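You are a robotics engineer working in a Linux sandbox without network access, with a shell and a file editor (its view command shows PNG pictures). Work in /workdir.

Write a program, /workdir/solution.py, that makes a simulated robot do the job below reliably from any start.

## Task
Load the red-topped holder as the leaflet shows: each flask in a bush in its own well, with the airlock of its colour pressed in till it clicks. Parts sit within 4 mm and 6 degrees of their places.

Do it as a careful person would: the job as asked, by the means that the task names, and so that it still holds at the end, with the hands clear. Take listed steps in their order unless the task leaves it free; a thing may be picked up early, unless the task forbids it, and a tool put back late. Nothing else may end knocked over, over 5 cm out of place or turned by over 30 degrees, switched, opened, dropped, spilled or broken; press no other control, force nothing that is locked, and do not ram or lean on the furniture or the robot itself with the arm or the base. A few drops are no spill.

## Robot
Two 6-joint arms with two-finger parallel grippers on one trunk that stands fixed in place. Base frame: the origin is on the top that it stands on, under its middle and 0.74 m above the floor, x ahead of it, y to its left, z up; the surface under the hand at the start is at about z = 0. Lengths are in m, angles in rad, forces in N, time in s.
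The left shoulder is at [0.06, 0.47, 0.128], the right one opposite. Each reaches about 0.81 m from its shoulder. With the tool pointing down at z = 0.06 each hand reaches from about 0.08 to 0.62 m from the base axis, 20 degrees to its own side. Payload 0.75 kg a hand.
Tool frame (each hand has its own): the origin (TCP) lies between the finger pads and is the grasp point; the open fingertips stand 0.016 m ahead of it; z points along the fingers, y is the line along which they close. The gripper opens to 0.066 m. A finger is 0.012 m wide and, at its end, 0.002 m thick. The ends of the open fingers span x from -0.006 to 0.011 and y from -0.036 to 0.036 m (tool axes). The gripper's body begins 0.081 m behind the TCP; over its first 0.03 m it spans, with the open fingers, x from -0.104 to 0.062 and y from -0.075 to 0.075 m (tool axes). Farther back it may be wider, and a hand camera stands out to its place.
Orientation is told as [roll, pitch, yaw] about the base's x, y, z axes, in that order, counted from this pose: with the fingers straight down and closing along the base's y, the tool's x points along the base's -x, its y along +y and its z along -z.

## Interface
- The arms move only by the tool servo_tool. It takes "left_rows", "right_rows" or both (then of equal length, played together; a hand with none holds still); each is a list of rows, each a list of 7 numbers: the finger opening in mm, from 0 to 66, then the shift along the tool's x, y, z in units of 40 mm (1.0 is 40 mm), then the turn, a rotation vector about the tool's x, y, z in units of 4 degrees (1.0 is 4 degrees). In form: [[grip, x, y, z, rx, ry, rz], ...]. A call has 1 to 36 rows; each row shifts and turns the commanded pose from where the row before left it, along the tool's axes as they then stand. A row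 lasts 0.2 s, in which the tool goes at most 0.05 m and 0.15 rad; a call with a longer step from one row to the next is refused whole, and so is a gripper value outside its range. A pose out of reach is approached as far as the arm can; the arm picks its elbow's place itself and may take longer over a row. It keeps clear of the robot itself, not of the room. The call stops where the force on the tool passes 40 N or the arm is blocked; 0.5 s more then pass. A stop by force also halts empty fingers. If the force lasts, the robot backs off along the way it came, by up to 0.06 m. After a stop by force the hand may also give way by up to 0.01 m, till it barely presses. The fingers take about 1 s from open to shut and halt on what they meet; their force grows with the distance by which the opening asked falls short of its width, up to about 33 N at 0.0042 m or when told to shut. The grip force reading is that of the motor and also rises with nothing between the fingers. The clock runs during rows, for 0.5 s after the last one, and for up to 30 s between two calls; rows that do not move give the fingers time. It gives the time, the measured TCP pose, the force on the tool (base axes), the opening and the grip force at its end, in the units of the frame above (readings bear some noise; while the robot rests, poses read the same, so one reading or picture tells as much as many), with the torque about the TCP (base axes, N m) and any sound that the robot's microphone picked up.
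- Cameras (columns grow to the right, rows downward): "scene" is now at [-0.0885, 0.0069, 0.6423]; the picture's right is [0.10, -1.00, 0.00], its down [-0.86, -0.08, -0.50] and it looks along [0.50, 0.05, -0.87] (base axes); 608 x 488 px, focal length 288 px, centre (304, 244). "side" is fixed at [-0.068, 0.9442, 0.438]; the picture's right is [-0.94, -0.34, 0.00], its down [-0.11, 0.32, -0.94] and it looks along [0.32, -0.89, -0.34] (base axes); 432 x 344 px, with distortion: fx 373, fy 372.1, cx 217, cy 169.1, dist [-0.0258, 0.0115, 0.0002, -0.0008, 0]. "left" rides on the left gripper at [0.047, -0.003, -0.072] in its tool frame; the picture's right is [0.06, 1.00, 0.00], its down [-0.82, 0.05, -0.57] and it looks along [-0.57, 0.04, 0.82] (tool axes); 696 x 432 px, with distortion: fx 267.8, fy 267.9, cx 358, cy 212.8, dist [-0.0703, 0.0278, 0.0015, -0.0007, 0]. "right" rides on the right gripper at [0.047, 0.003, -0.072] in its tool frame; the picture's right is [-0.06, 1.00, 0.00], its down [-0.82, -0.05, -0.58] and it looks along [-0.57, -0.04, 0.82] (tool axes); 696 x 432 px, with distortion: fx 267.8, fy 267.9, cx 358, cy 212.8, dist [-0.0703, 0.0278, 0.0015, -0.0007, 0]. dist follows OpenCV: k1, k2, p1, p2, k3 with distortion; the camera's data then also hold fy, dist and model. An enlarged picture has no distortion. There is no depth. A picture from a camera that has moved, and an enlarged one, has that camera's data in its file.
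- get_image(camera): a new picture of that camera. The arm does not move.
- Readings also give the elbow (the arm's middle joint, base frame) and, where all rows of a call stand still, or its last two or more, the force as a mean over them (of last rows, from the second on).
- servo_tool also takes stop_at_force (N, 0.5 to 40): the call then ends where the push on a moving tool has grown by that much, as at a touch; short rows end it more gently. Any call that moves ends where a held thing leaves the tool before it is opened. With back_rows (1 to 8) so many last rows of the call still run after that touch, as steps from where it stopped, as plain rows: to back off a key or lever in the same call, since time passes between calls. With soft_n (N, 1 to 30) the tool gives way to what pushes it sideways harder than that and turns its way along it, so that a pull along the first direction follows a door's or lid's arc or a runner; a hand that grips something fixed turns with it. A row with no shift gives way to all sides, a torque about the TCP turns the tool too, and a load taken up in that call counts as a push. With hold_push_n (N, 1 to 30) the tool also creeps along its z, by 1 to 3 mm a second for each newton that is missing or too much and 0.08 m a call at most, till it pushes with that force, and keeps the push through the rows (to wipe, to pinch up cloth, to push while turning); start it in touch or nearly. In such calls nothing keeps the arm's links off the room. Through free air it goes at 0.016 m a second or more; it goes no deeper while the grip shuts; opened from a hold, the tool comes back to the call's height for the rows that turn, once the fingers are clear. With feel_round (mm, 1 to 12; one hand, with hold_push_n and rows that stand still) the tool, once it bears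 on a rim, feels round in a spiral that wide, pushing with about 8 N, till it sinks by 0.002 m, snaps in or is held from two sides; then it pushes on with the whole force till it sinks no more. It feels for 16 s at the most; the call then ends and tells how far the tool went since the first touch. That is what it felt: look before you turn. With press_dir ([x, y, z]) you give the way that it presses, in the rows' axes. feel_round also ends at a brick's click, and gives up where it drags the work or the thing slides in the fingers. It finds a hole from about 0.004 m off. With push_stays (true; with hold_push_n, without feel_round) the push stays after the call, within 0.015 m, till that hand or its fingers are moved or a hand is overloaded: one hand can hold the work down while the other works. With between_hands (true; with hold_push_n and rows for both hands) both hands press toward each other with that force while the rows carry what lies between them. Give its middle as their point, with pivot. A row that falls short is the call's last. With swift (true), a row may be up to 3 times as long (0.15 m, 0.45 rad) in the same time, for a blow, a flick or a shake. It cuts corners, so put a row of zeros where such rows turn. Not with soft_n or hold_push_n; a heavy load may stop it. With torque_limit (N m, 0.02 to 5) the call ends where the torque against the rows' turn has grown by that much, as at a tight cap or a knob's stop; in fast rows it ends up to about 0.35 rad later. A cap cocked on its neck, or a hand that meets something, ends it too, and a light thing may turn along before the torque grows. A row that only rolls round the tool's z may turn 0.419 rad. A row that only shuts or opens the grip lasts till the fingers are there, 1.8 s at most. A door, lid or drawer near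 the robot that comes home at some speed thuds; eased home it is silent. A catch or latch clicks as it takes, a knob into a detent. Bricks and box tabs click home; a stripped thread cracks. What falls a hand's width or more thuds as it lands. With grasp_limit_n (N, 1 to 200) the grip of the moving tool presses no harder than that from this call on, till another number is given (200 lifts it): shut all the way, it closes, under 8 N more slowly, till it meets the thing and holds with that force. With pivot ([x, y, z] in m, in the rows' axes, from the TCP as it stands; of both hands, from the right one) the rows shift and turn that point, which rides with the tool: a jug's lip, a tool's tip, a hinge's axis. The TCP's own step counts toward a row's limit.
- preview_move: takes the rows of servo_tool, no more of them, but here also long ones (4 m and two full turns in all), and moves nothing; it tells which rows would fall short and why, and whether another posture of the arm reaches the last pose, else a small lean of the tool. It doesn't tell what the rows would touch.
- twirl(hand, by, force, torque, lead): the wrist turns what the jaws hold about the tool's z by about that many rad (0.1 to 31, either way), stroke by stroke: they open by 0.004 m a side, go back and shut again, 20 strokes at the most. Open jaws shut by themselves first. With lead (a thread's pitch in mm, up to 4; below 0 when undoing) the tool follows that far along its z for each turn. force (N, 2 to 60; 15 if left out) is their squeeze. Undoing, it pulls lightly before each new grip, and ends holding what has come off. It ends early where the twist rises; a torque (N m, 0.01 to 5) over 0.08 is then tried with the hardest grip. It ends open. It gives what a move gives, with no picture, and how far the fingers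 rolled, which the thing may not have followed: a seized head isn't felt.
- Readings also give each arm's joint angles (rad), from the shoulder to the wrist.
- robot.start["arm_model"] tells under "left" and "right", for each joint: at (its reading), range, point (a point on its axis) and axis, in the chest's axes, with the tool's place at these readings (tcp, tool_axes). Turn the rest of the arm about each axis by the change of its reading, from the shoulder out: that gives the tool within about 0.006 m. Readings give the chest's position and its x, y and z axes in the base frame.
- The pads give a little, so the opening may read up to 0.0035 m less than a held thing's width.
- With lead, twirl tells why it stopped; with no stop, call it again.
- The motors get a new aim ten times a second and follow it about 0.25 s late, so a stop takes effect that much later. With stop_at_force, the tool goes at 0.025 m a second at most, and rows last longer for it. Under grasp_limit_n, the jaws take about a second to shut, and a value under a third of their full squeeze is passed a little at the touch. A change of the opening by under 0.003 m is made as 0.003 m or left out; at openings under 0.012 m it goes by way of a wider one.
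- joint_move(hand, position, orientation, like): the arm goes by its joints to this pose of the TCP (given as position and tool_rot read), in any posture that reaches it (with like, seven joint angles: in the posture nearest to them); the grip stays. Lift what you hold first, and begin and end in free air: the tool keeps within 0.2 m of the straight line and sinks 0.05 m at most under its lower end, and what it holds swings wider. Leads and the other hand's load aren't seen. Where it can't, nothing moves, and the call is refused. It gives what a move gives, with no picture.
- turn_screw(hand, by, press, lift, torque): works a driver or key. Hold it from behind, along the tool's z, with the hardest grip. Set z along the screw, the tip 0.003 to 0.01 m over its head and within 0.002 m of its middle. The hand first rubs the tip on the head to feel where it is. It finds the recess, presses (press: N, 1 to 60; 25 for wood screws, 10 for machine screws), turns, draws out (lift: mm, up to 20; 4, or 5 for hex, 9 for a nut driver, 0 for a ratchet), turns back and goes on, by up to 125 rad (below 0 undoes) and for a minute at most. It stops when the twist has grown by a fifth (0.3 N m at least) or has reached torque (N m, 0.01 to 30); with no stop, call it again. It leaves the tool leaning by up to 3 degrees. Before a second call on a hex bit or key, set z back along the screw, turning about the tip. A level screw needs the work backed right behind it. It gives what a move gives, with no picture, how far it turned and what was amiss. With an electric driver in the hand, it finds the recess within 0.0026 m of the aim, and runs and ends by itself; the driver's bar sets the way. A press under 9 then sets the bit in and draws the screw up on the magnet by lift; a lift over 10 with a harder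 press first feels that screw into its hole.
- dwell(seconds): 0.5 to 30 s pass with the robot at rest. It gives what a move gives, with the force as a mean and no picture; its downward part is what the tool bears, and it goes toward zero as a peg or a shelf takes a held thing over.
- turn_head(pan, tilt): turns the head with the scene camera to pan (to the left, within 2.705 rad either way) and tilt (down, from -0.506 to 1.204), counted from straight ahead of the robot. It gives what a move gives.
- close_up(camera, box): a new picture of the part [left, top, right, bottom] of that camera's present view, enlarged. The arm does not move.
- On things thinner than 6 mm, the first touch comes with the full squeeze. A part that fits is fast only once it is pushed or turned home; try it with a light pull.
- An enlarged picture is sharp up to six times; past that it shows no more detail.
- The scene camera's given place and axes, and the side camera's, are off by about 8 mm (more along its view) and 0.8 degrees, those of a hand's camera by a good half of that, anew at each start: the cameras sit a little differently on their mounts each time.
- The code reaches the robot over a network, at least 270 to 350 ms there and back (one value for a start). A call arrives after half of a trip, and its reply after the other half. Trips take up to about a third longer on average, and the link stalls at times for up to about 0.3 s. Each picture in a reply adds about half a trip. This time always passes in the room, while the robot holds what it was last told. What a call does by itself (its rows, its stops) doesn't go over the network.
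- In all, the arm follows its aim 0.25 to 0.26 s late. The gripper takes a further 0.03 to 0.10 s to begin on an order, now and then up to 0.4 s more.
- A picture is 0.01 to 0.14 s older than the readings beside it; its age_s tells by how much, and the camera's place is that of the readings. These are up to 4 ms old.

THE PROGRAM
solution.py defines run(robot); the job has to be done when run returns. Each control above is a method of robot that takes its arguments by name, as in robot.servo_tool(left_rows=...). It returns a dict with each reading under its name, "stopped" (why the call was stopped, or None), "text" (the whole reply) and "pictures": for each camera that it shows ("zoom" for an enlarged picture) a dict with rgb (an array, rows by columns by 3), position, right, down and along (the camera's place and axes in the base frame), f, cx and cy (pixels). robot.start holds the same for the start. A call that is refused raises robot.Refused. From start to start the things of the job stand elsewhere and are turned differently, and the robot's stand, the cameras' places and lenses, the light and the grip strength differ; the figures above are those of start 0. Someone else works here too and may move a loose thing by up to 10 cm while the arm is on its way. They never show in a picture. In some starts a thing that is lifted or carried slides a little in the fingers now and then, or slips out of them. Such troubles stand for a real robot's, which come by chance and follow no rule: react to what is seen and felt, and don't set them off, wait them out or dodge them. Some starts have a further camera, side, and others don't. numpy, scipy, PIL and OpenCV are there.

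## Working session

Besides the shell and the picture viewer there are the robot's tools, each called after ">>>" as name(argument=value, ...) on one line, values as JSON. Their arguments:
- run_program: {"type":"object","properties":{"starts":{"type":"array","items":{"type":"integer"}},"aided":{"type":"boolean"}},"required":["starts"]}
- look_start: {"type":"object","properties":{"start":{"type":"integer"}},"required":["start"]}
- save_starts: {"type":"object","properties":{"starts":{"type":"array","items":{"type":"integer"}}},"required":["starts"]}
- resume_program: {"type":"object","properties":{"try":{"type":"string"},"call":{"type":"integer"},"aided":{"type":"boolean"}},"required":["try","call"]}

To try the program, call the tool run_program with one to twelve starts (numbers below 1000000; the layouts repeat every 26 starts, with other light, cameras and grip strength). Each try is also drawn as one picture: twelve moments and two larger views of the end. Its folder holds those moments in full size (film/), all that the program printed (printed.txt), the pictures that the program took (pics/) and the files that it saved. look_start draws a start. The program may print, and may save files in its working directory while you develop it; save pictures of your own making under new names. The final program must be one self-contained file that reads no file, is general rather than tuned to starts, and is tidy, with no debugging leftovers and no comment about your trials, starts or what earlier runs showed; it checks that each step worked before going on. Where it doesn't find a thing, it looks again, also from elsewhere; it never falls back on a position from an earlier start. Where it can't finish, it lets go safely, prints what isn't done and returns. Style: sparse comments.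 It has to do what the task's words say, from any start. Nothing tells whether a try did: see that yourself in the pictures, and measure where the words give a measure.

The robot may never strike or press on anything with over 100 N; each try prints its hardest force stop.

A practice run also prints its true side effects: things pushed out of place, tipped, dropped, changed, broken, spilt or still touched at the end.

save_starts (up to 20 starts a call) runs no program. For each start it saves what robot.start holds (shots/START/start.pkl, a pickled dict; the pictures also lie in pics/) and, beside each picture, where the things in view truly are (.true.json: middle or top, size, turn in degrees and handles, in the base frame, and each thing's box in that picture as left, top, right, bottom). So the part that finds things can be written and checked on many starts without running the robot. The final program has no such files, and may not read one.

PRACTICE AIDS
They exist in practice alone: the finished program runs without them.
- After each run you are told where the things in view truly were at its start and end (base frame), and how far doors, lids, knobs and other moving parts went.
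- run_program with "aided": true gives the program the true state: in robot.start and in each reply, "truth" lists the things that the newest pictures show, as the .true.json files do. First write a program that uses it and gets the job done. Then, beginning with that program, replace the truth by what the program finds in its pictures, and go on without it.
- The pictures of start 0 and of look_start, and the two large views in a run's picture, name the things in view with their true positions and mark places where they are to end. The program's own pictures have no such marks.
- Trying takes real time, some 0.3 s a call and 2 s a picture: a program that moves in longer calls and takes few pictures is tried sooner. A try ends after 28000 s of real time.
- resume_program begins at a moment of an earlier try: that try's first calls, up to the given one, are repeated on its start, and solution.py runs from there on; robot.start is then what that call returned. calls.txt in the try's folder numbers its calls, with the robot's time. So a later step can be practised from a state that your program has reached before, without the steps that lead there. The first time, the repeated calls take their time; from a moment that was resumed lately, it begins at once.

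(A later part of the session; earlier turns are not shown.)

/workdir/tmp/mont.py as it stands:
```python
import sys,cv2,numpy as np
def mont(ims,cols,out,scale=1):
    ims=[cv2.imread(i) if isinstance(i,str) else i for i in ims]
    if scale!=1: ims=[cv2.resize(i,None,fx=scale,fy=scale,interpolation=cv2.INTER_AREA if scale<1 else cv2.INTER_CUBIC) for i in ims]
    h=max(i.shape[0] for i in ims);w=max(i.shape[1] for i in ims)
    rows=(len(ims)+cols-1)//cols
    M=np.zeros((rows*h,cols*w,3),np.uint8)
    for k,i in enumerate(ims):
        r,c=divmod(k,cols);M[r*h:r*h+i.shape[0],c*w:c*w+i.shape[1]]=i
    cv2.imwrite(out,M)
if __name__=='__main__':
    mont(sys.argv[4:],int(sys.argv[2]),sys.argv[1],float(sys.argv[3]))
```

>>> run_program(starts=[1], aided=true)

```text
start 1: the program ran to its end; ended at 243 s after 174 calls; force stops 0; side effects: none; picture: runs/004_start1/film.png
truly, at the start (base frame, m): well bush middle [0.214, -0.19, 0.025], turned 10.0 degrees; red banded flask middle [0.126, -0.081, 0.064], turned 143.0 degrees; well bush middle [0.406, -0.109, 0.025], turned -12.0 degrees; yellow banded flask middle [0.413, 0.289, 0.064], turned 31.0 degrees; well bush middle [0.288, -0.302, 0.025], turned 152.0 degrees; blue banded flask middle [0.073, 0.093, 0.064], turned 128.0 degrees; well bush middle [0.395, -0.274, 0.025], turned 106.0 degrees; green banded flask middle [0.348, 0.414, 0.064], turned 169.0 degrees; red topped airlock middle [0.063, -0.191, 0.04], turned -17.0 degrees; yellow topped airlock middle [0.345, -0.512, 0.04], turned -15.0 degrees; blue topped airlock middle [0.237, -0.544, 0.04], turned -163.0 degrees; green topped airlock middle [0.231, -0.516, 0.015], turned 88.0 degrees
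truly, at the end (base frame, m): well bush middle [0.214, -0.19, 0.025], turned 10.0 degrees; red banded flask middle [0.126, -0.081, 0.064], turned 143.0 degrees; well bush middle [0.406, -0.109, 0.025], turned -12.0 degrees; yellow banded flask middle [0.413, 0.289, 0.064], turned 31.0 degrees; well bush middle [0.288, -0.302, 0.025], turned 152.0 degrees; blue banded flask middle [0.073, 0.093, 0.064], turned 128.0 degrees; well bush middle [0.395, -0.274, 0.025], turned 106.0 degrees; green banded flask middle [0.348, 0.414, 0.064], turned 169.0 degrees; red topped airlock middle [0.063, -0.191, 0.04], turned -17.0 degrees; yellow topped airlock middle [0.345, -0.512, 0.04], turned -15.0 degrees; blue topped airlock middle [0.237, -0.544, 0.04], turned -163.0 degrees; green topped airlock middle [0.231, -0.516, 0.015], turned 88.0 degrees
.......................................................................................................................................................................................................................................................................................................................................................................................................................................................................................................................................................................................................................................................................................................................................................................................................................................................................................................................................................................................................................................................................................................................................................................................................................................................................................................................................................................................................................................................................................................................................................................................................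............................................................................................................................................................................................................................................................................................................................................................................................................................................................................................................................................................................................................................................................................................................................................................................................................................................................................................................................................................................................
```

```bash
cd /workdir; ls runs; d=$(ls -d runs/* | tail -1); ls $d; cut -c1-200 $d/printed.txt
```

```text
003_start1
004_start1
calls.txt
film
film.png
log.pkl
pics
printed.txt
solution.py
left (array([ 1.6, -0.8, -7.4]), array([ 0.12,  0.8 , -0.12]), [-0.5, -0.3, -3.0])
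right (array([-1.2,  1.2,  5.2]), array([ 0.17, -0.52,  0.12]), [-0.2, -0.6, 1.8])
zero (array([ 1.2, -0.7, -5.8]), array([ 0.11,  0.69, -0.  ]), [0.7, -1.2, -2.4])
zero (array([ 1.2, -0.7, -5.4]), array([ 0.11,  0.69, -0.  ]), [0.6, 0.3, -2.5])
zero (array([ 1.2, -0.6, -5.1]), array([ 0.11,  0.63, -0.  ]), [0.1, -0.3, -0.9])
0 1 (array([-0.4, -0.1, -4. ]), array([ 0.11,  0.4 , -0.  ]), [-0.9, -0.3, -3.4])
0 1 (array([-1.9,  0.4, -2.6]), array([ 0.11,  0.23, -0.  ]), [-2.8, -0.9, -2.6])
0 1 (array([-2.6,  0.7,  0. ]), array([ 0.11, -0.29,  0.  ]), [-2.6, 0.2, -3.2])
0 1 (array([-3.8,  0.6, -0.1]), array([ 0.11, -0.17,  0.  ]), [-3.8, 0.0, -2.8])
0 1 (array([-3. ,  0.7, -0.1]), array([ 0.11, -0.17,  0.  ]), [-2.9, 1.1, -3.6])
0 1 (array([-3.2,  0.7, -0.4]), array([ 0.11, -0.11,  0.  ]), [-3.1, -0.4, -3.7])
0 1 (array([-3.4,  0.8, -0.3]), array([ 0.11, -0.17,  0.  ]), [-3.3, -0.9, -2.7])
0 -1 (array([-1.3,  0.7, -0.1]), array([ 0.11, -0.17,  0.  ]), [0.8, 0.6, 0.1])
0 -1 (array([ 0.7,  0.6, -0.1]), array([ 0.11, -0.17,  0.  ]), [1.3, -0.1, 1.0])
0 -1 (array([ 2.4,  0.6, -0.5]), array([ 0.11, -0.11,  0.  ]), [3.8, -0.1, 2.3])
0 -1 (array([ 3.5,  0.6, -1.9]), array([ 0.11,  0.23, -0.  ]), [3.5, -0.8, 3.2])
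0 -1 (array([ 3.1,  0.6, -1.8]), array([ 0.11,  0.23, -0.  ]), [5.3, 0.1, 2.2])
0 -1 (array([ 3.5,  0.5, -2.2]), array([ 0.11,  0.23, -0.  ]), [3.8, -0.2, 3.2])
0 -1 (array([ 3.6,  0.3, -1.5]), array([ 0.11,  0.11, -0.  ]), [4.5, -0.2, 1.8])
1 1 (array([ 3.2, -0.2, -1.6]), array([ 0.11,  0.11, -0.  ]), [2.7, -0.5, 1.3])
1 1 (array([ 2.9, -0.7, -1.7]), array([ 0.11,  0.11, -0.  ]), [4.3, -0.6, 0.5])
1 1 (array([ 2.5, -0.3, -1.8]), array([ 0.11,  0.23, -0.  ]), [2.7, -0.5, 1.4])
1 1 (array([ 2.5, -0.6, -1.9]), array([ 0.11,  0.23, -0.  ]), [2.9, -0.3, 1.8])
1 1 (array([ 1.9,  0. , -1.9]), array([ 0.11,  0.23, -0.  ]), [3.2, -0.4, 1.5])
1 1 (array([ 1.8, -0.5, -2. ]), array([ 0.11,  0.23, -0.  ]), [3.5, -0.6, 0.8])
1 1 (array([ 1.5, -0.4, -2.1]), array([ 0.11,  0.23, -0.  ]), [2.5, -0.4, 0.1])
1 -1 (array([ 1.4,  1.5, -2.1]), array([ 0.11,  0.29, -0.  ]), [1.2, 1.1, -0.7])
1 -1 (array([ 1.5,  1.4, -1.9]), array([ 0.11,  0.29, -0.  ]), [3.2, -0.5, 1.1])
1 -1 (array([ 1.5,  1.2, -2.2]), array([0.  , 0.29, 0.  ]), [2.3, -0.3, 1.4])
1 -1 (array([ 1.5,  0.9, -2.2]), array([0.  , 0.29, 0.  ]), [2.6, 0.1, 1.2])
1 -1 (array([ 1.4,  1.4, -2.3]), array([0.  , 0.29, 0.  ]), [2.2, 0.8, -0.1])
1 -1 (array([ 1.4,  0.8, -2.1]), array([0.  , 0.29, 0.  ]), [2.9, 0.7, 1.4])
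1 -1 (array([ 1.4,  1.5, -2.3]), array([0.  , 0.29, 0.  ]), [1.8, -0.2, -0.1])
2 1 (array([ 0.6,  1.1, -4.1]), array([0. , 0.4, 0. ]), [1.1, 0.5, -1.6])
2 1 (array([-0.2,  1. , -5.2]), array([0.  , 0.69, 0.  ]), [-0.9, -0.8, -2.9])
2 1 (array([-0.3,  0.8, -4.4]), array([0.  , 0.52, 0.  ]), [-1.7, -0.5, -4.1])
2 1 (array([-0.3,  0.9, -4.5]), array([0.  , 0.52, 0.  ]), [-1.8, 0.3, -2.3])
2 1 (array([-0.8,  0.8, -4.7]), array([0.  , 0.52, 0.  ]), [-1.2, 1.2, -2.4])
2 1 (array([-0.7,  0.9, -3.6]), array([ 0.  ,  0.29, -0.06]), [-1.7, 0.6, -2.6])
2 1 (array([-1.1,  0.8, -3.1]), array([ 0.  ,  0.29, -0.06]), [-1.5, 0.3, -3.3])
2 -1 (array([-1. ,  0.8, -0.6]), array([ 0.  ,  0.17, -0.06]), [1.1, -0.5, 0.5])
2 -1 (array([-0.2,  0.6,  1.1]), array([ 0.  ,  0.  , -0.06]), [1.4, -0.5, 2.7])
2 -1 (array([0.2, 0.7, 0.6]), array([ 0.  ,  0.  , -0.06]), [2.4, 0.0, 3.6])
2 -1 (array([0.5, 0.6, 1.4]), array([-0.  , -0.11, -0.06]), [3.3, 0.0, 3.0])
2 -1 (array([1. , 0.6, 1.2]), array([-0.  , -0.11, -0.06]), [2.1, 0.4, 3.5])
2 -1 (array([0.6, 0.6, 0.7]), array([ 0.  ,  0.11, -0.06]), [2.9, 0.2, 3.2])
2 -1 (array([0.9, 0.4, 0.9]), array([ 0.  ,  0.11, -0.06]), [2.4, 1.2, 2.9])
66 0.066 0.0
40 0.0399 0.0
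20 0.0201 0.1
0 0.0 26.2
66 0.0656 0.1
[-1.27 -0.08  1.59  0.1   1.13 -2.89] (array([-1.3,  3.4, -4.9]), array([ 1.35, -0.55,  0.15]), [-1.2, 4.8, -1.5])
[-1.03  0.3   0.94 -0.17  1.57 -2.41] (array([-2.2, -0.4, -2.7]), array([ 0.95, -0.66,  0.05]), [-3.7, 5.2, -4.0])
[-0.77  0.36  0.95 -0.44  1.67 -2.26] (array([-1.6, -0.3, -2. ]), array([ 0.88, -0.43,  0.01]), [-5.6, 3.8, -4.1])
[-0.97  0.14  1.4  -0.29  1.34 -1.56] (array([  2.4,  -1.9, -12.9]), array([1.92, 0.19, 0.16]), [3.1, -4.6, 1.8])
[-1.07  0.03  1.3  -0.15  1.48 -1.32] (array([  1.6,  -2.8, -15.2]), array([2.06, 0.22, 0.5 ]), [0.7, -0.7, -1.2])
[-1.12  0.09  1.36 -0.1   1.43 -0.83] (array([-0.4, -0.3,  1.4]), array([ 0.2 , -0.72,  0.26]), [0.2, -0.2, 1.5])
[-1.24  0.5   0.78  0.09  1.78 -0.82] (array([-0.7,  0.3, -3.7]), array([ 0.89, -0.53,  0.1 ]), [-3.2, 6.1, -3.6])
[-0.96  0.28  1.28 -0.3   1.5  -0.42] (array([  1.1,  -2.9, -13.6]), array([ 2.12,  0.13, -0.1 ]), [4.4, -5.8, 2.1])
[-1.12  0.08  1.43 -0.02  1.33 -0.35] (array([  1.4,  -3.5, -11.8]), array([ 1.81, -0.1 ,  0.31]), [2.4, -3.0, 1.4])
[-0.81  0.25  1.06 -0.33  1.75 -0.04] (array([-1.9, -0. , -2.2]), array([ 0.69, -0.58,  0.09]), [-4.8, 4.3, -3.7])
[-1.18 -0.35  2.02  0.14  0.9   0.04] (array([ 0.4, -1.1, -6.2]), array([ 1.22, -0.32,  0.11]), [1.5, -3.1, 2.2])
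[-0.83 -0.19  1.83 -0.37  1.09  0.17] (array([-2.3,  1.9, -3. ]), array([ 0.62, -0.9 , -0.11]), [-3.4, 1.1, -2.3])
[-1.15 -0.03  1.69  0.04  1.07  0.6 ] (array([-1.3,  3.9, -4. ]), array([ 0.87, -0.53,  0.43]), [-1.8, 3.3, -0.3])
[-0.82 -0.12  1.86 -0.45  1.03  0.73] (array([ 0.2, -1.9, -7.8]), array([ 1.4 , -0.12, -0.24]), [2.4, -3.4, 1.6])
[-1.    0.39  1.   -0.1   1.68  0.75] (array([-0.1,  1.4, -2.3]), array([ 0.73, -0.54,  0.52]), [-5.0, 6.1, -3.4])
[-0.94  0.57  0.8  -0.21  1.71  0.99] (array([-0.8,  0.3, -2.6]), array([ 1.14, -0.63,  0.02]), [-5.5, 7.7, -4.1])
[-1.12  0.45  0.81  0.06  1.78  1.2 ] (array([  1.2,  -3.5, -15.5]), array([1.92, 0.01, 0.23]), [1.5, -2.1, 0.6])
[-1.19  0.14  1.38  0.16  1.34  1.25] (array([  0.9,  -2.6, -12.5]), array([ 2.16, -0.25,  0.15]), [2.3, -5.1, 2.3])
[-1.31  0.45  0.77  0.27  1.78  1.4 ] (array([-1. ,  0.5, -4.1]), array([ 0.73, -0.38,  0.01]), [-2.1, 8.1, -4.4])
[-0.9   0.07  1.55 -0.25  1.25  1.47] (array([  0.9,  -2.4, -10. ]), array([ 1.91, -0.14, -0.15]), [2.9, -4.2, 1.3])
[-0.94  0.39  1.08 -0.17  1.51  1.8 ] (array([ 0.3,  0.4, -2.7]), array([ 0.69, -0.37,  0.56]), [-4.4, 5.8, -3.1])
[-1.25  0.13  1.13  0.21  1.55  2.23] (array([  0.7,  -6.6, -11.5]), array([ 1.68, -0.37,  0.25]), [1.3, -4.0, 1.4])
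[-1.23  0.07  1.54  0.22  1.09  2.48] (array([ -1.2,  -3.7, -12. ]), array([ 1.91, -0.02,  0.15]), [0.6, -6.2, 2.6])
[-1.15 -0.1   1.5   0.09  1.17  2.53] (array([ -0.9,  -4. , -15.7]), array([ 2.27, -0.33, -0.04]), [0.0, -0.7, -2.6])
66 0.066 0.1
40 0.0399 0.1
20 0.0201 0.2
0 0.0 25.9
66 0.0656 0.1
[ 0.99  0.19  1.38  0.16  1.29 -2.59] (array([ 1. , -2.7, -0.1]), array([-0.63, -0.13, -0.47]), [-2.4, -4.9, -2.9])
[ 1.23 -0.13  1.69 -0.2   1.04 -2.55] (array([ 2.3,  3.2, -8.5]), array([-1.57,  0.41, -0.08]), [1.9, 4.3, 2.2])
[ 1.19  0.22  1.37 -0.12  1.27 -2.05] (array([-0.5, -0.3, -0.7]), array([-0.31, -0.56,  0.56]), [-2.2, -4.8, -1.5])
[ 1.16  0.24  1.   -0.16  1.65 -1.92] (array([-1.5,  0.9, -2.2]), array([-0.31, -0.2 ,  0.51]), [-2.4, -4.3, -5.4])
[ 0.85  0.13  1.21  0.18  1.52 -1.89] (array([  2.9,   4.9, -10.9]), array([-1.21,  0.54,  0.13]), [2.4, 3.3, 1.9])
[ 1.21  0.31  1.07 -0.14  1.6  -1.8 ] (array([ 1.1, -0.5, -0.9]), array([-0.18,  0.01, -0.12]), [-1.2, -5.6, -2.5])
[ 1.12  0.11  1.35 -0.07  1.41 -1.75] (array([  0.7,   3.9, -11.3]), array([-1.67,  0.15,  0.3 ]), [2.3, 5.7, 2.2])
[ 0.73  0.38  1.1   0.4   1.64 -1.27] (array([-0.3,  0.8, -0.3]), array([-0.28, -0.04,  0.36]), [-1.9, -2.3, -1.6])
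[ 1.13 -0.14  1.73 -0.07  1.16 -1.05] (array([ 2.2,  2.9, -7.4]), array([-1.25,  0.48,  0.13]), [2.3, 3.7, 2.6])
[ 1.22  0.36  1.03 -0.21  1.67 -0.76] (array([ 0.2, -0.2,  1. ]), array([-0.22,  0.16, -0.03]), [-1.9, -5.4, -2.9])
[ 1.26  0.43  0.99 -0.18  1.66 -0.71] (array([ 1.6, -1.1, -0.2]), array([-0.6 , -0.3 ,  0.05]), [-2.5, -6.9, -2.3])
[ 1.22 -0.04  1.69 -0.18  1.11 -0.5 ] (array([-0.8,  4. , -8.3]), array([-1.6 ,  0.37,  0.27]), [1.6, 5.0, 1.1])
[ 1.22 -0.04  1.48 -0.12  1.47 -0.25] (array([  2.3,   2.8, -10.7]), array([-1.81,  0.05,  0.01]), [0.2, -0.5, -1.9])
[ 0.79 -0.01  1.53  0.38  1.42 -0.2 ] (array([-0.5,  0. ,  3.7]), array([-0.08, -0.58,  0.28]), [-0.2, 0.4, 2.0])
[ 1.26  0.42  0.74 -0.15  1.98 -0.15] (array([0.3, 0.5, 0.4]), array([-0.08, -0.06,  0.07]), [-2.6, -6.9, -4.5])
[ 0.92  0.35  0.99  0.28  1.79 -0.01] (array([  3.1,   4.1, -12.9]), array([-1.51,  0.65, -0.01]), [5.7, 5.9, 3.3])
[ 1.19 -0.08  1.63 -0.1   1.2  -0.  ] (array([ 2.3,  2.5, -8.3]), array([-1.4 ,  0.53, -0.25]), [2.8, 4.4, 2.5])
[0.83 0.11 1.37 0.38 1.56 0.4 ] (array([-0.6, -0.1,  0.4]), array([-0.18, -0.51,  0.31]), [-3.6, -2.8, -3.3])
[1.06 0.09 1.53 0.14 1.26 0.66] (array([ 2.8,  1.2, -3.7]), array([-0.83,  0.33,  0.26]), [2.7, 3.4, 2.0])
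[0.87 0.39 1.06 0.38 1.61 1.41] (array([-0.4, -0. ,  0.2]), array([-0.54, -0.24,  0.38]), [-1.4, -1.3, 0.1])
[ 1.05 -0.07  1.42  0.15  1.38  1.79] (array([ 3.8,  3.5, -7.7]), array([-1.46,  0.46, -0.12]), [2.7, 3.8, 3.3])
[1.09 0.15 1.26 0.11 1.44 2.36] (array([ 0.3, -1.5,  0.8]), array([-0.26,  0.03, -0.  ]), [-0.8, -3.9, -2.7])
[1.1  0.35 1.09 0.1  1.53 2.38] (array([ 1.5, -0.9,  0.5]), array([-0.53, -0.22, -0.07]), [-2.5, -5.9, -3.1])
[1.03 0.28 1.15 0.12 1.49 2.83] (array([  2.6,   4.7, -13.1]), array([-1.61,  0.75,  0.29]), [3.6, 6.2, 2.1])
........................................................................................................................................................................................................
```

```bash
cd /workdir; python3 -c "
import pickle,numpy as np,sys,glob
L=pickle.load(open('runs/004_start1/log.pkl','rb'))
import collections
D=collections.defaultdict(list)
for a,b in zip(L,L[1:]): D[b['name']].append((b['wall']-a['wall'],b['last']['t']-a['last']['t']))
for k,v in D.items(): print(k,len(v),np.sum(v,0),np.round(v[:3],2).tolist(),np.round(v[-3:],2).tolist())
sys.path.insert(0,'tmp')
from mont import *
f=sorted(glob.glob('runs/004_start1/pics/*left.png'))
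mont([f[i] for i in (1,2,4,6,11,18)],2,'tmp/a.png')
"
```

```text
close_up 6 [7.9417026 0.       ] [[1.28, 0.0], [1.33, 0.0], [1.64, 0.0]] [[1.22, 0.0], [1.19, 0.0], [1.28, 0.0]]
servo_tool 109 [292.58691907 242.9       ] [[1.81, 4.5], [1.92, 1.8], [1.68, 1.1]] [[2.36, 2.3], [2.77, 2.6], [10.1, 7.1]]
get_image 58 [109.02436543   0.        ] [[1.68, 0.0], [1.62, 0.0], [2.26, 0.0]] [[1.62, 0.0], [1.9, 0.0], [1.76, 0.0]]
```

View /workdir/tmp/a.png

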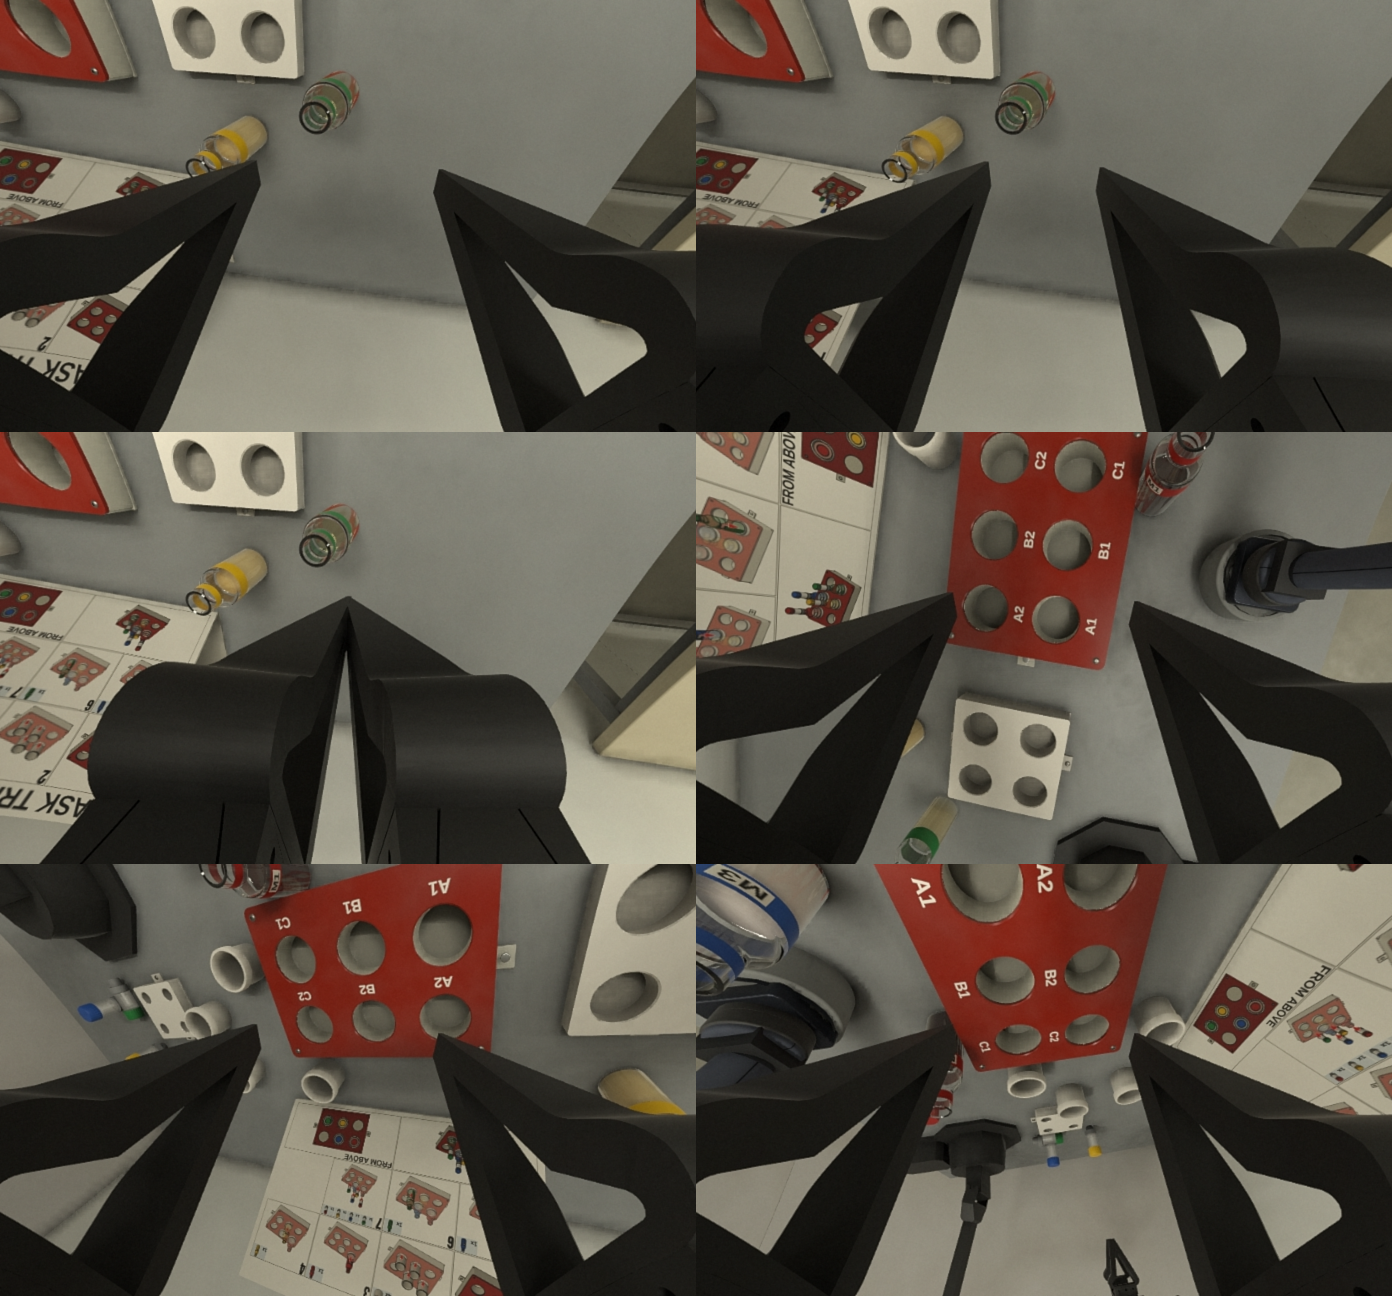

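```bash
cd /workdir; cat > dev/off.py <<'E'
import sys,glob,json,pickle,cv2,numpy as np
sys.path.insert(0,'/workdir/tmp');sys.path.insert(0,'/workdir/dev')
from mont import mont
from scipy.optimize import least_squares
from scipy.ndimage import map_coordinates,gaussian_filter,gaussian_filter1d
from scipy.spatial.transform import Rotation as Rot
np.set_printoptions(precision=4,suppress=True,linewidth=180)
def loadpic(f):
    d=json.load(open(f[:-4]+'.json'));d={k:(np.array(v) if isinstance(v,list) else v) for k,v in d.items()}
    d['rgb']=cv2.imread(f)[:,:,::-1].copy();return d
def truth(s):
    T={}
    for f in glob.glob(f'/workdir/shots/{s}/pics/*.true.json'):
        for t in json.load(open(f))['things']: T[(t['name'],tuple(t['centre']))]=t
    return list(T.values())
class Cam:
    def __init__(s,d):
        s.im=d['rgb'].astype(np.float32);s.p=np.array(d['position']);R=np.stack([d['right'],d['down'],d['along']],1)
        u,_,v=np.linalg.svd(R);s.R=u@v;s.f=np.array([d['f'],d.get('fy',d['f'])]);s.c=np.array([d['cx'],d['cy']])-.5;s.k=np.array(d.get('dist',np.zeros(5)))
        s.p0,s.R0=s.p.copy(),s.R.copy()
    def adj(s,x): s.p=s.p0+x[:3];s.R=Rot.from_rotvec(x[3:6]).as_matrix()@s.R0;return s
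    def proj(s,P):
        Q=(P-s.p)@s.R;x,y=Q[...,0]/Q[...,2],Q[...,1]/Q[...,2];r=x*x+y*y;k1,k2,p1,p2,k3=s.k;g=1+r*(k1+r*(k2+r*k3))
        return np.stack([x*g+2*p1*x*y+p2*(r+2*x*x),y*g+p1*(r+2*y*y)+2*p2*x*y],-1)*s.f+s.c
    def hit(s,uv,z):
        K=np.array([[s.f[0],0,s.c[0]],[0,s.f[1],s.c[1]],[0,0,1]])
        n=cv2.undistortPoints(np.array(uv,float).reshape(-1,1,2),K,s.k).reshape(-1,2);d=np.c_[n,np.ones(len(n))]@s.R.T
        return s.p+d*((z-s.p[2])/d[:,2])[:,None]
    def inside(s,uv,m=3): return (uv[...,0]>m)&(uv[...,1]>m)&(uv[...,0]<s.im.shape[1]-1-m)&(uv[...,1]<s.im.shape[0]-1-m)
    def sample(s,P,im=None):
        uv=s.proj(P).astype(np.float32);return cv2.remap(s.im if im is None else im,uv[...,0],uv[...,1],cv2.INTER_CUBIC)
E
cat > dev/a1.py <<'E'
from off import *
D='runs/004_start1/pics/'
C=[Cam(loadpic(f)) for f in sorted(glob.glob(D+'*zoom.png')+glob.glob('runs/003_start1/pics/00[6-9]*zoom.png'))]
T=[t for t in truth(1) if t['tilt']==0 and t['name']!='leaflet']
out=[]
for t in T:
    top=np.array(t['centre'][:2]+[t['foot_top_z'][1]])
    c=max(C,key=lambda c:c.inside(c.proj(top),20)*c.f[0])
    g=np.arange(-150,150)*.0003
    P=top+np.stack([-g[:,None]+0*g,-g+0*g[:,None],0*g+0*g[:,None]],-1)
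    im=np.clip(c.sample(P),0,255).astype(np.uint8)[:,:,::-1].copy();cv2.drawMarker(im,(150,150),(255,0,255),cv2.MARKER_CROSS,10);out.append(im);print(t['name'],top,c.f[0])
mont(out,4,'tmp/a.png')
E
python3 dev/a1.py
```

```text
well bush [ 0.214 -0.19   0.05 ] 1406.9
red banded flask [ 0.126 -0.081  0.128] 1172.4
well bush [ 0.406 -0.109  0.05 ] 1406.9
yellow banded flask [0.413 0.289 0.128] 1004.9
well bush [ 0.288 -0.302  0.05 ] 1406.9
blue banded flask [0.073 0.093 0.128] 1172.4
well bush [ 0.395 -0.274  0.05 ] 1406.9
green banded flask [0.348 0.414 0.128] 1004.9
red topped airlock [ 0.063 -0.191  0.079] 973.8
yellow topped airlock [ 0.345 -0.512  0.079] 1460.7
blue topped airlock [ 0.237 -0.544  0.079] 1460.7
```

View /workdir/tmp/a.png

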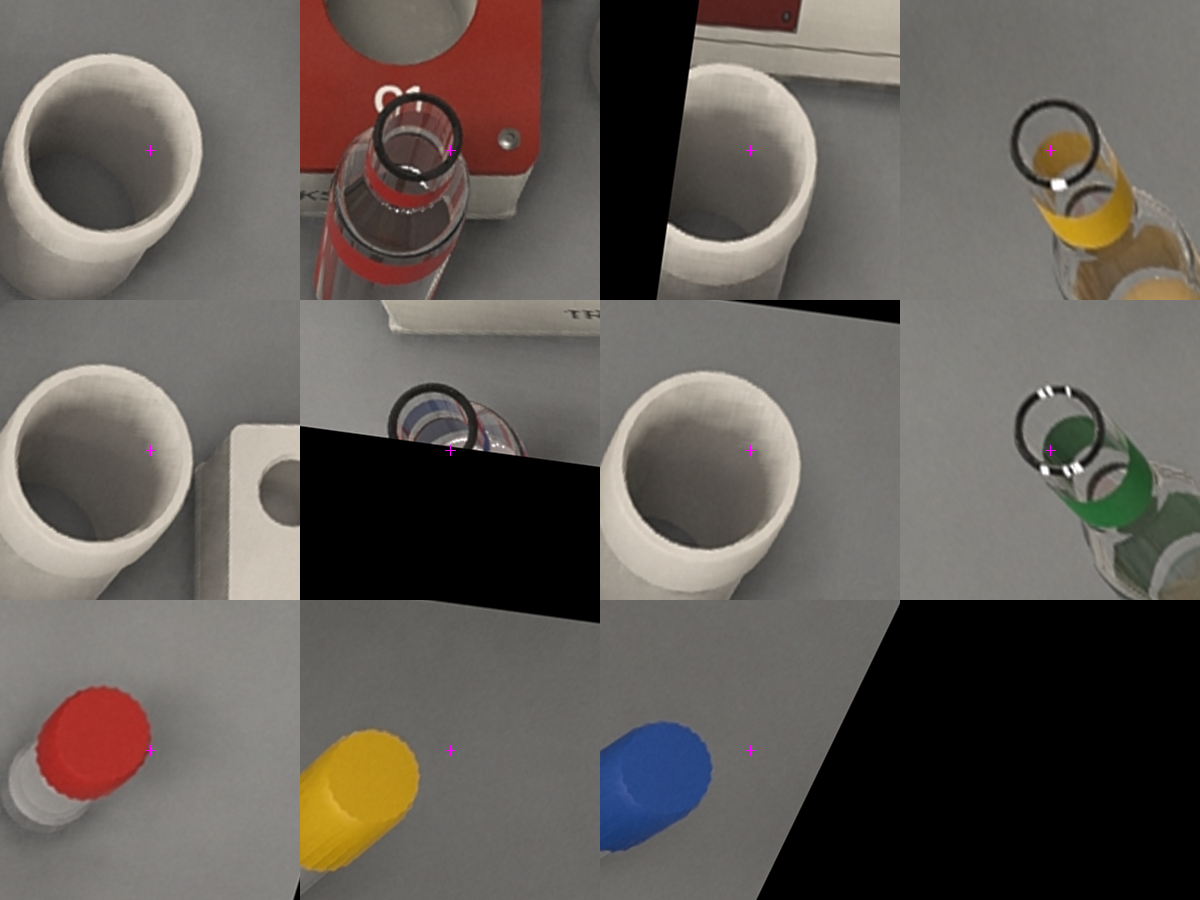

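```bash
cd /workdir; cat > dev/a2.py <<'E'
from off import *
D='runs/004_start1/pics/'
C=[Cam(loadpic(f)) for f in sorted(glob.glob(D+'*zoom.png')+glob.glob('runs/003_start1/pics/00[6-9]*zoom.png'))]
T=[t for t in truth(1) if t['tilt']==0 and t['name']!='leaflet']
px=np.array([(109,147),(118,137),(122,157),(155,143),(99,158),(133,127),(107,165),(159,130),(103,134),(72,176),(65,168)])
top=np.array([t['centre'][:2]+[t['foot_top_z'][1]] for t in T])
seen=top+np.c_[-(px[:,1]-150),-(px[:,0]-150),0*px[:,0]]*.0003
top[:,2]-=[.001*('flask' in t['name']) for t in T]
c=C[0];uv=c.proj(seen)
r=least_squares(lambda x:(c.adj(x).proj(top)-uv).ravel(),np.zeros(6));print(r.x,r.fun.round(1))
np.save('tmp/adj1.npy',r.x)
for c in C:c.adj(r.x)
out=[]
def prof(c,o,ax,z0,z1,res=.0002):
    u=np.cross(ax,c.p-o);u/=np.linalg.norm(u)
    z=np.arange(z1,z0,-res);x=np.arange(-.035,.035,res)
    im=np.clip(c.sample(o+z[:,None,None]*ax+x[None,:,None]*u)*1.2,0,255).astype(np.uint8)[:,:,::-1].copy()
    for k in range(int(z0*100),int(z1*100)+1):
        y=int((z1-k/100)/res);cv2.line(im,(165,y),(185,y),(255,0,255));cv2.putText(im,str(k*10),(0,y+4),0,.4,(0,255,255));cv2.line(im,(25,y),(45,y),(255,0,255))
    for k in range(-3,4): cv2.line(im,(175+k*50,0),(175+k*50,15),(255,0,255))
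    return im
Z=np.array([0,0,1.])
for i in (6,3,7,9):
    o=top[i]*[1,1,0];c=max(C,key=lambda c:c.inside(c.proj(top[i]),20)*c.f[0]);d=c.p-top[i];print('cot',d[2]/np.hypot(*d[:2]))
    out.append(prof(c,o,Z,-.04,.15))
t=[t for t in truth(1) if t['tilt']][0];a=np.radians(-2);ax=np.array([np.cos(a),np.sin(a),0.02])
out.append(prof(C[1],np.array(t['centre'])-ax*.0395,ax,-.04,.15))
mont(out,5,'tmp/a.png')
E
python3 dev/a2.py
```

```text
[-0.0097 -0.004   0.0151 -0.011   0.0026  0.0088] [-0.4 -0.5 -0.   1.  -0.  -0.   0.1 -0.3 -0.  -0.  -0.1 -0.4 -0.6  0.3  0.   0.2  0.5 -0.2  0.8  0.4 -0.3 -0.4]
cot 1.0696801031213519
cot 0.8775289787262227
cot 0.8450267701057543
cot 0.8542420987142016
```

View /workdir/tmp/a.png

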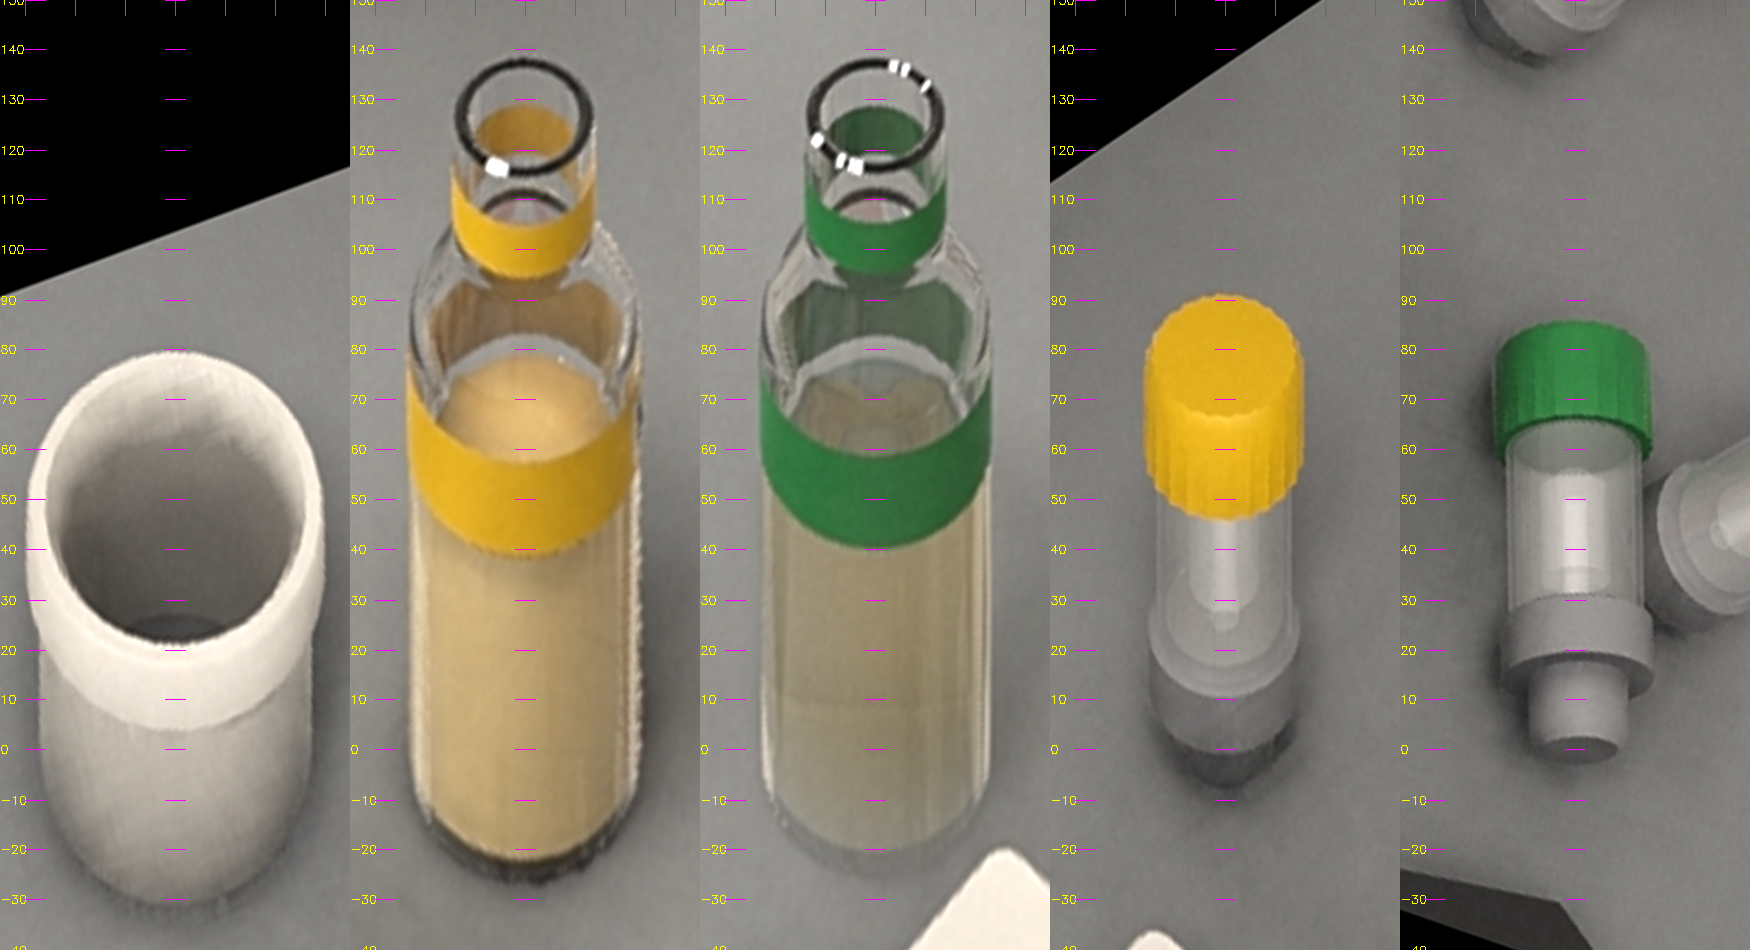

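```bash
cd /workdir; cat > dev/a3.py <<'E'
from off import *
c=Cam(loadpic('runs/004_start1/pics/007_zoom.png')).adj(np.load('tmp/adj1.npy'))
out=[]
for z in (0.036,0.0):
    gx=np.arange(.39,.13,-.0004);gy=np.arange(.2,-.18,-.0004)
    P=np.stack([gx[:,None]+0*gy,gy+0*gx[:,None],0*gy+0*gx[:,None]+z],-1)
    out.append(np.clip(c.sample(P)*1.2,0,255).astype(np.uint8)[:,:,::-1].copy())
mont(out,2,'tmp/a.png')
C=[Cam(loadpic(f)).adj(np.load('tmp/adj1.npy')) for f in ['runs/004_start1/pics/000_scene.png']+sorted(glob.glob('runs/004_start1/pics/*zoom.png'))]
gx=np.arange(.7,-.2,-.001);gy=np.arange(.75,-.75,-.001);z=0
P=np.stack([gx[:,None]+0*gy,gy+0*gx[:,None],0*gy+0*gx[:,None]+z],-1);im=np.zeros(P.shape)
for c in C:
    m=c.inside(c.proj(P));im[m]=c.sample(P)[m]
cv2.imwrite('tmp/b.png',255*(np.clip(im,0,255)[:,:,::-1]/255)**.7)
E
python3 dev/a3.py
```

```text
[ WARN:0@1.799] global loadsave.cpp:1063 imwrite_ Unsupported depth image for selected encoder is fallbacked to CV_8U.
```

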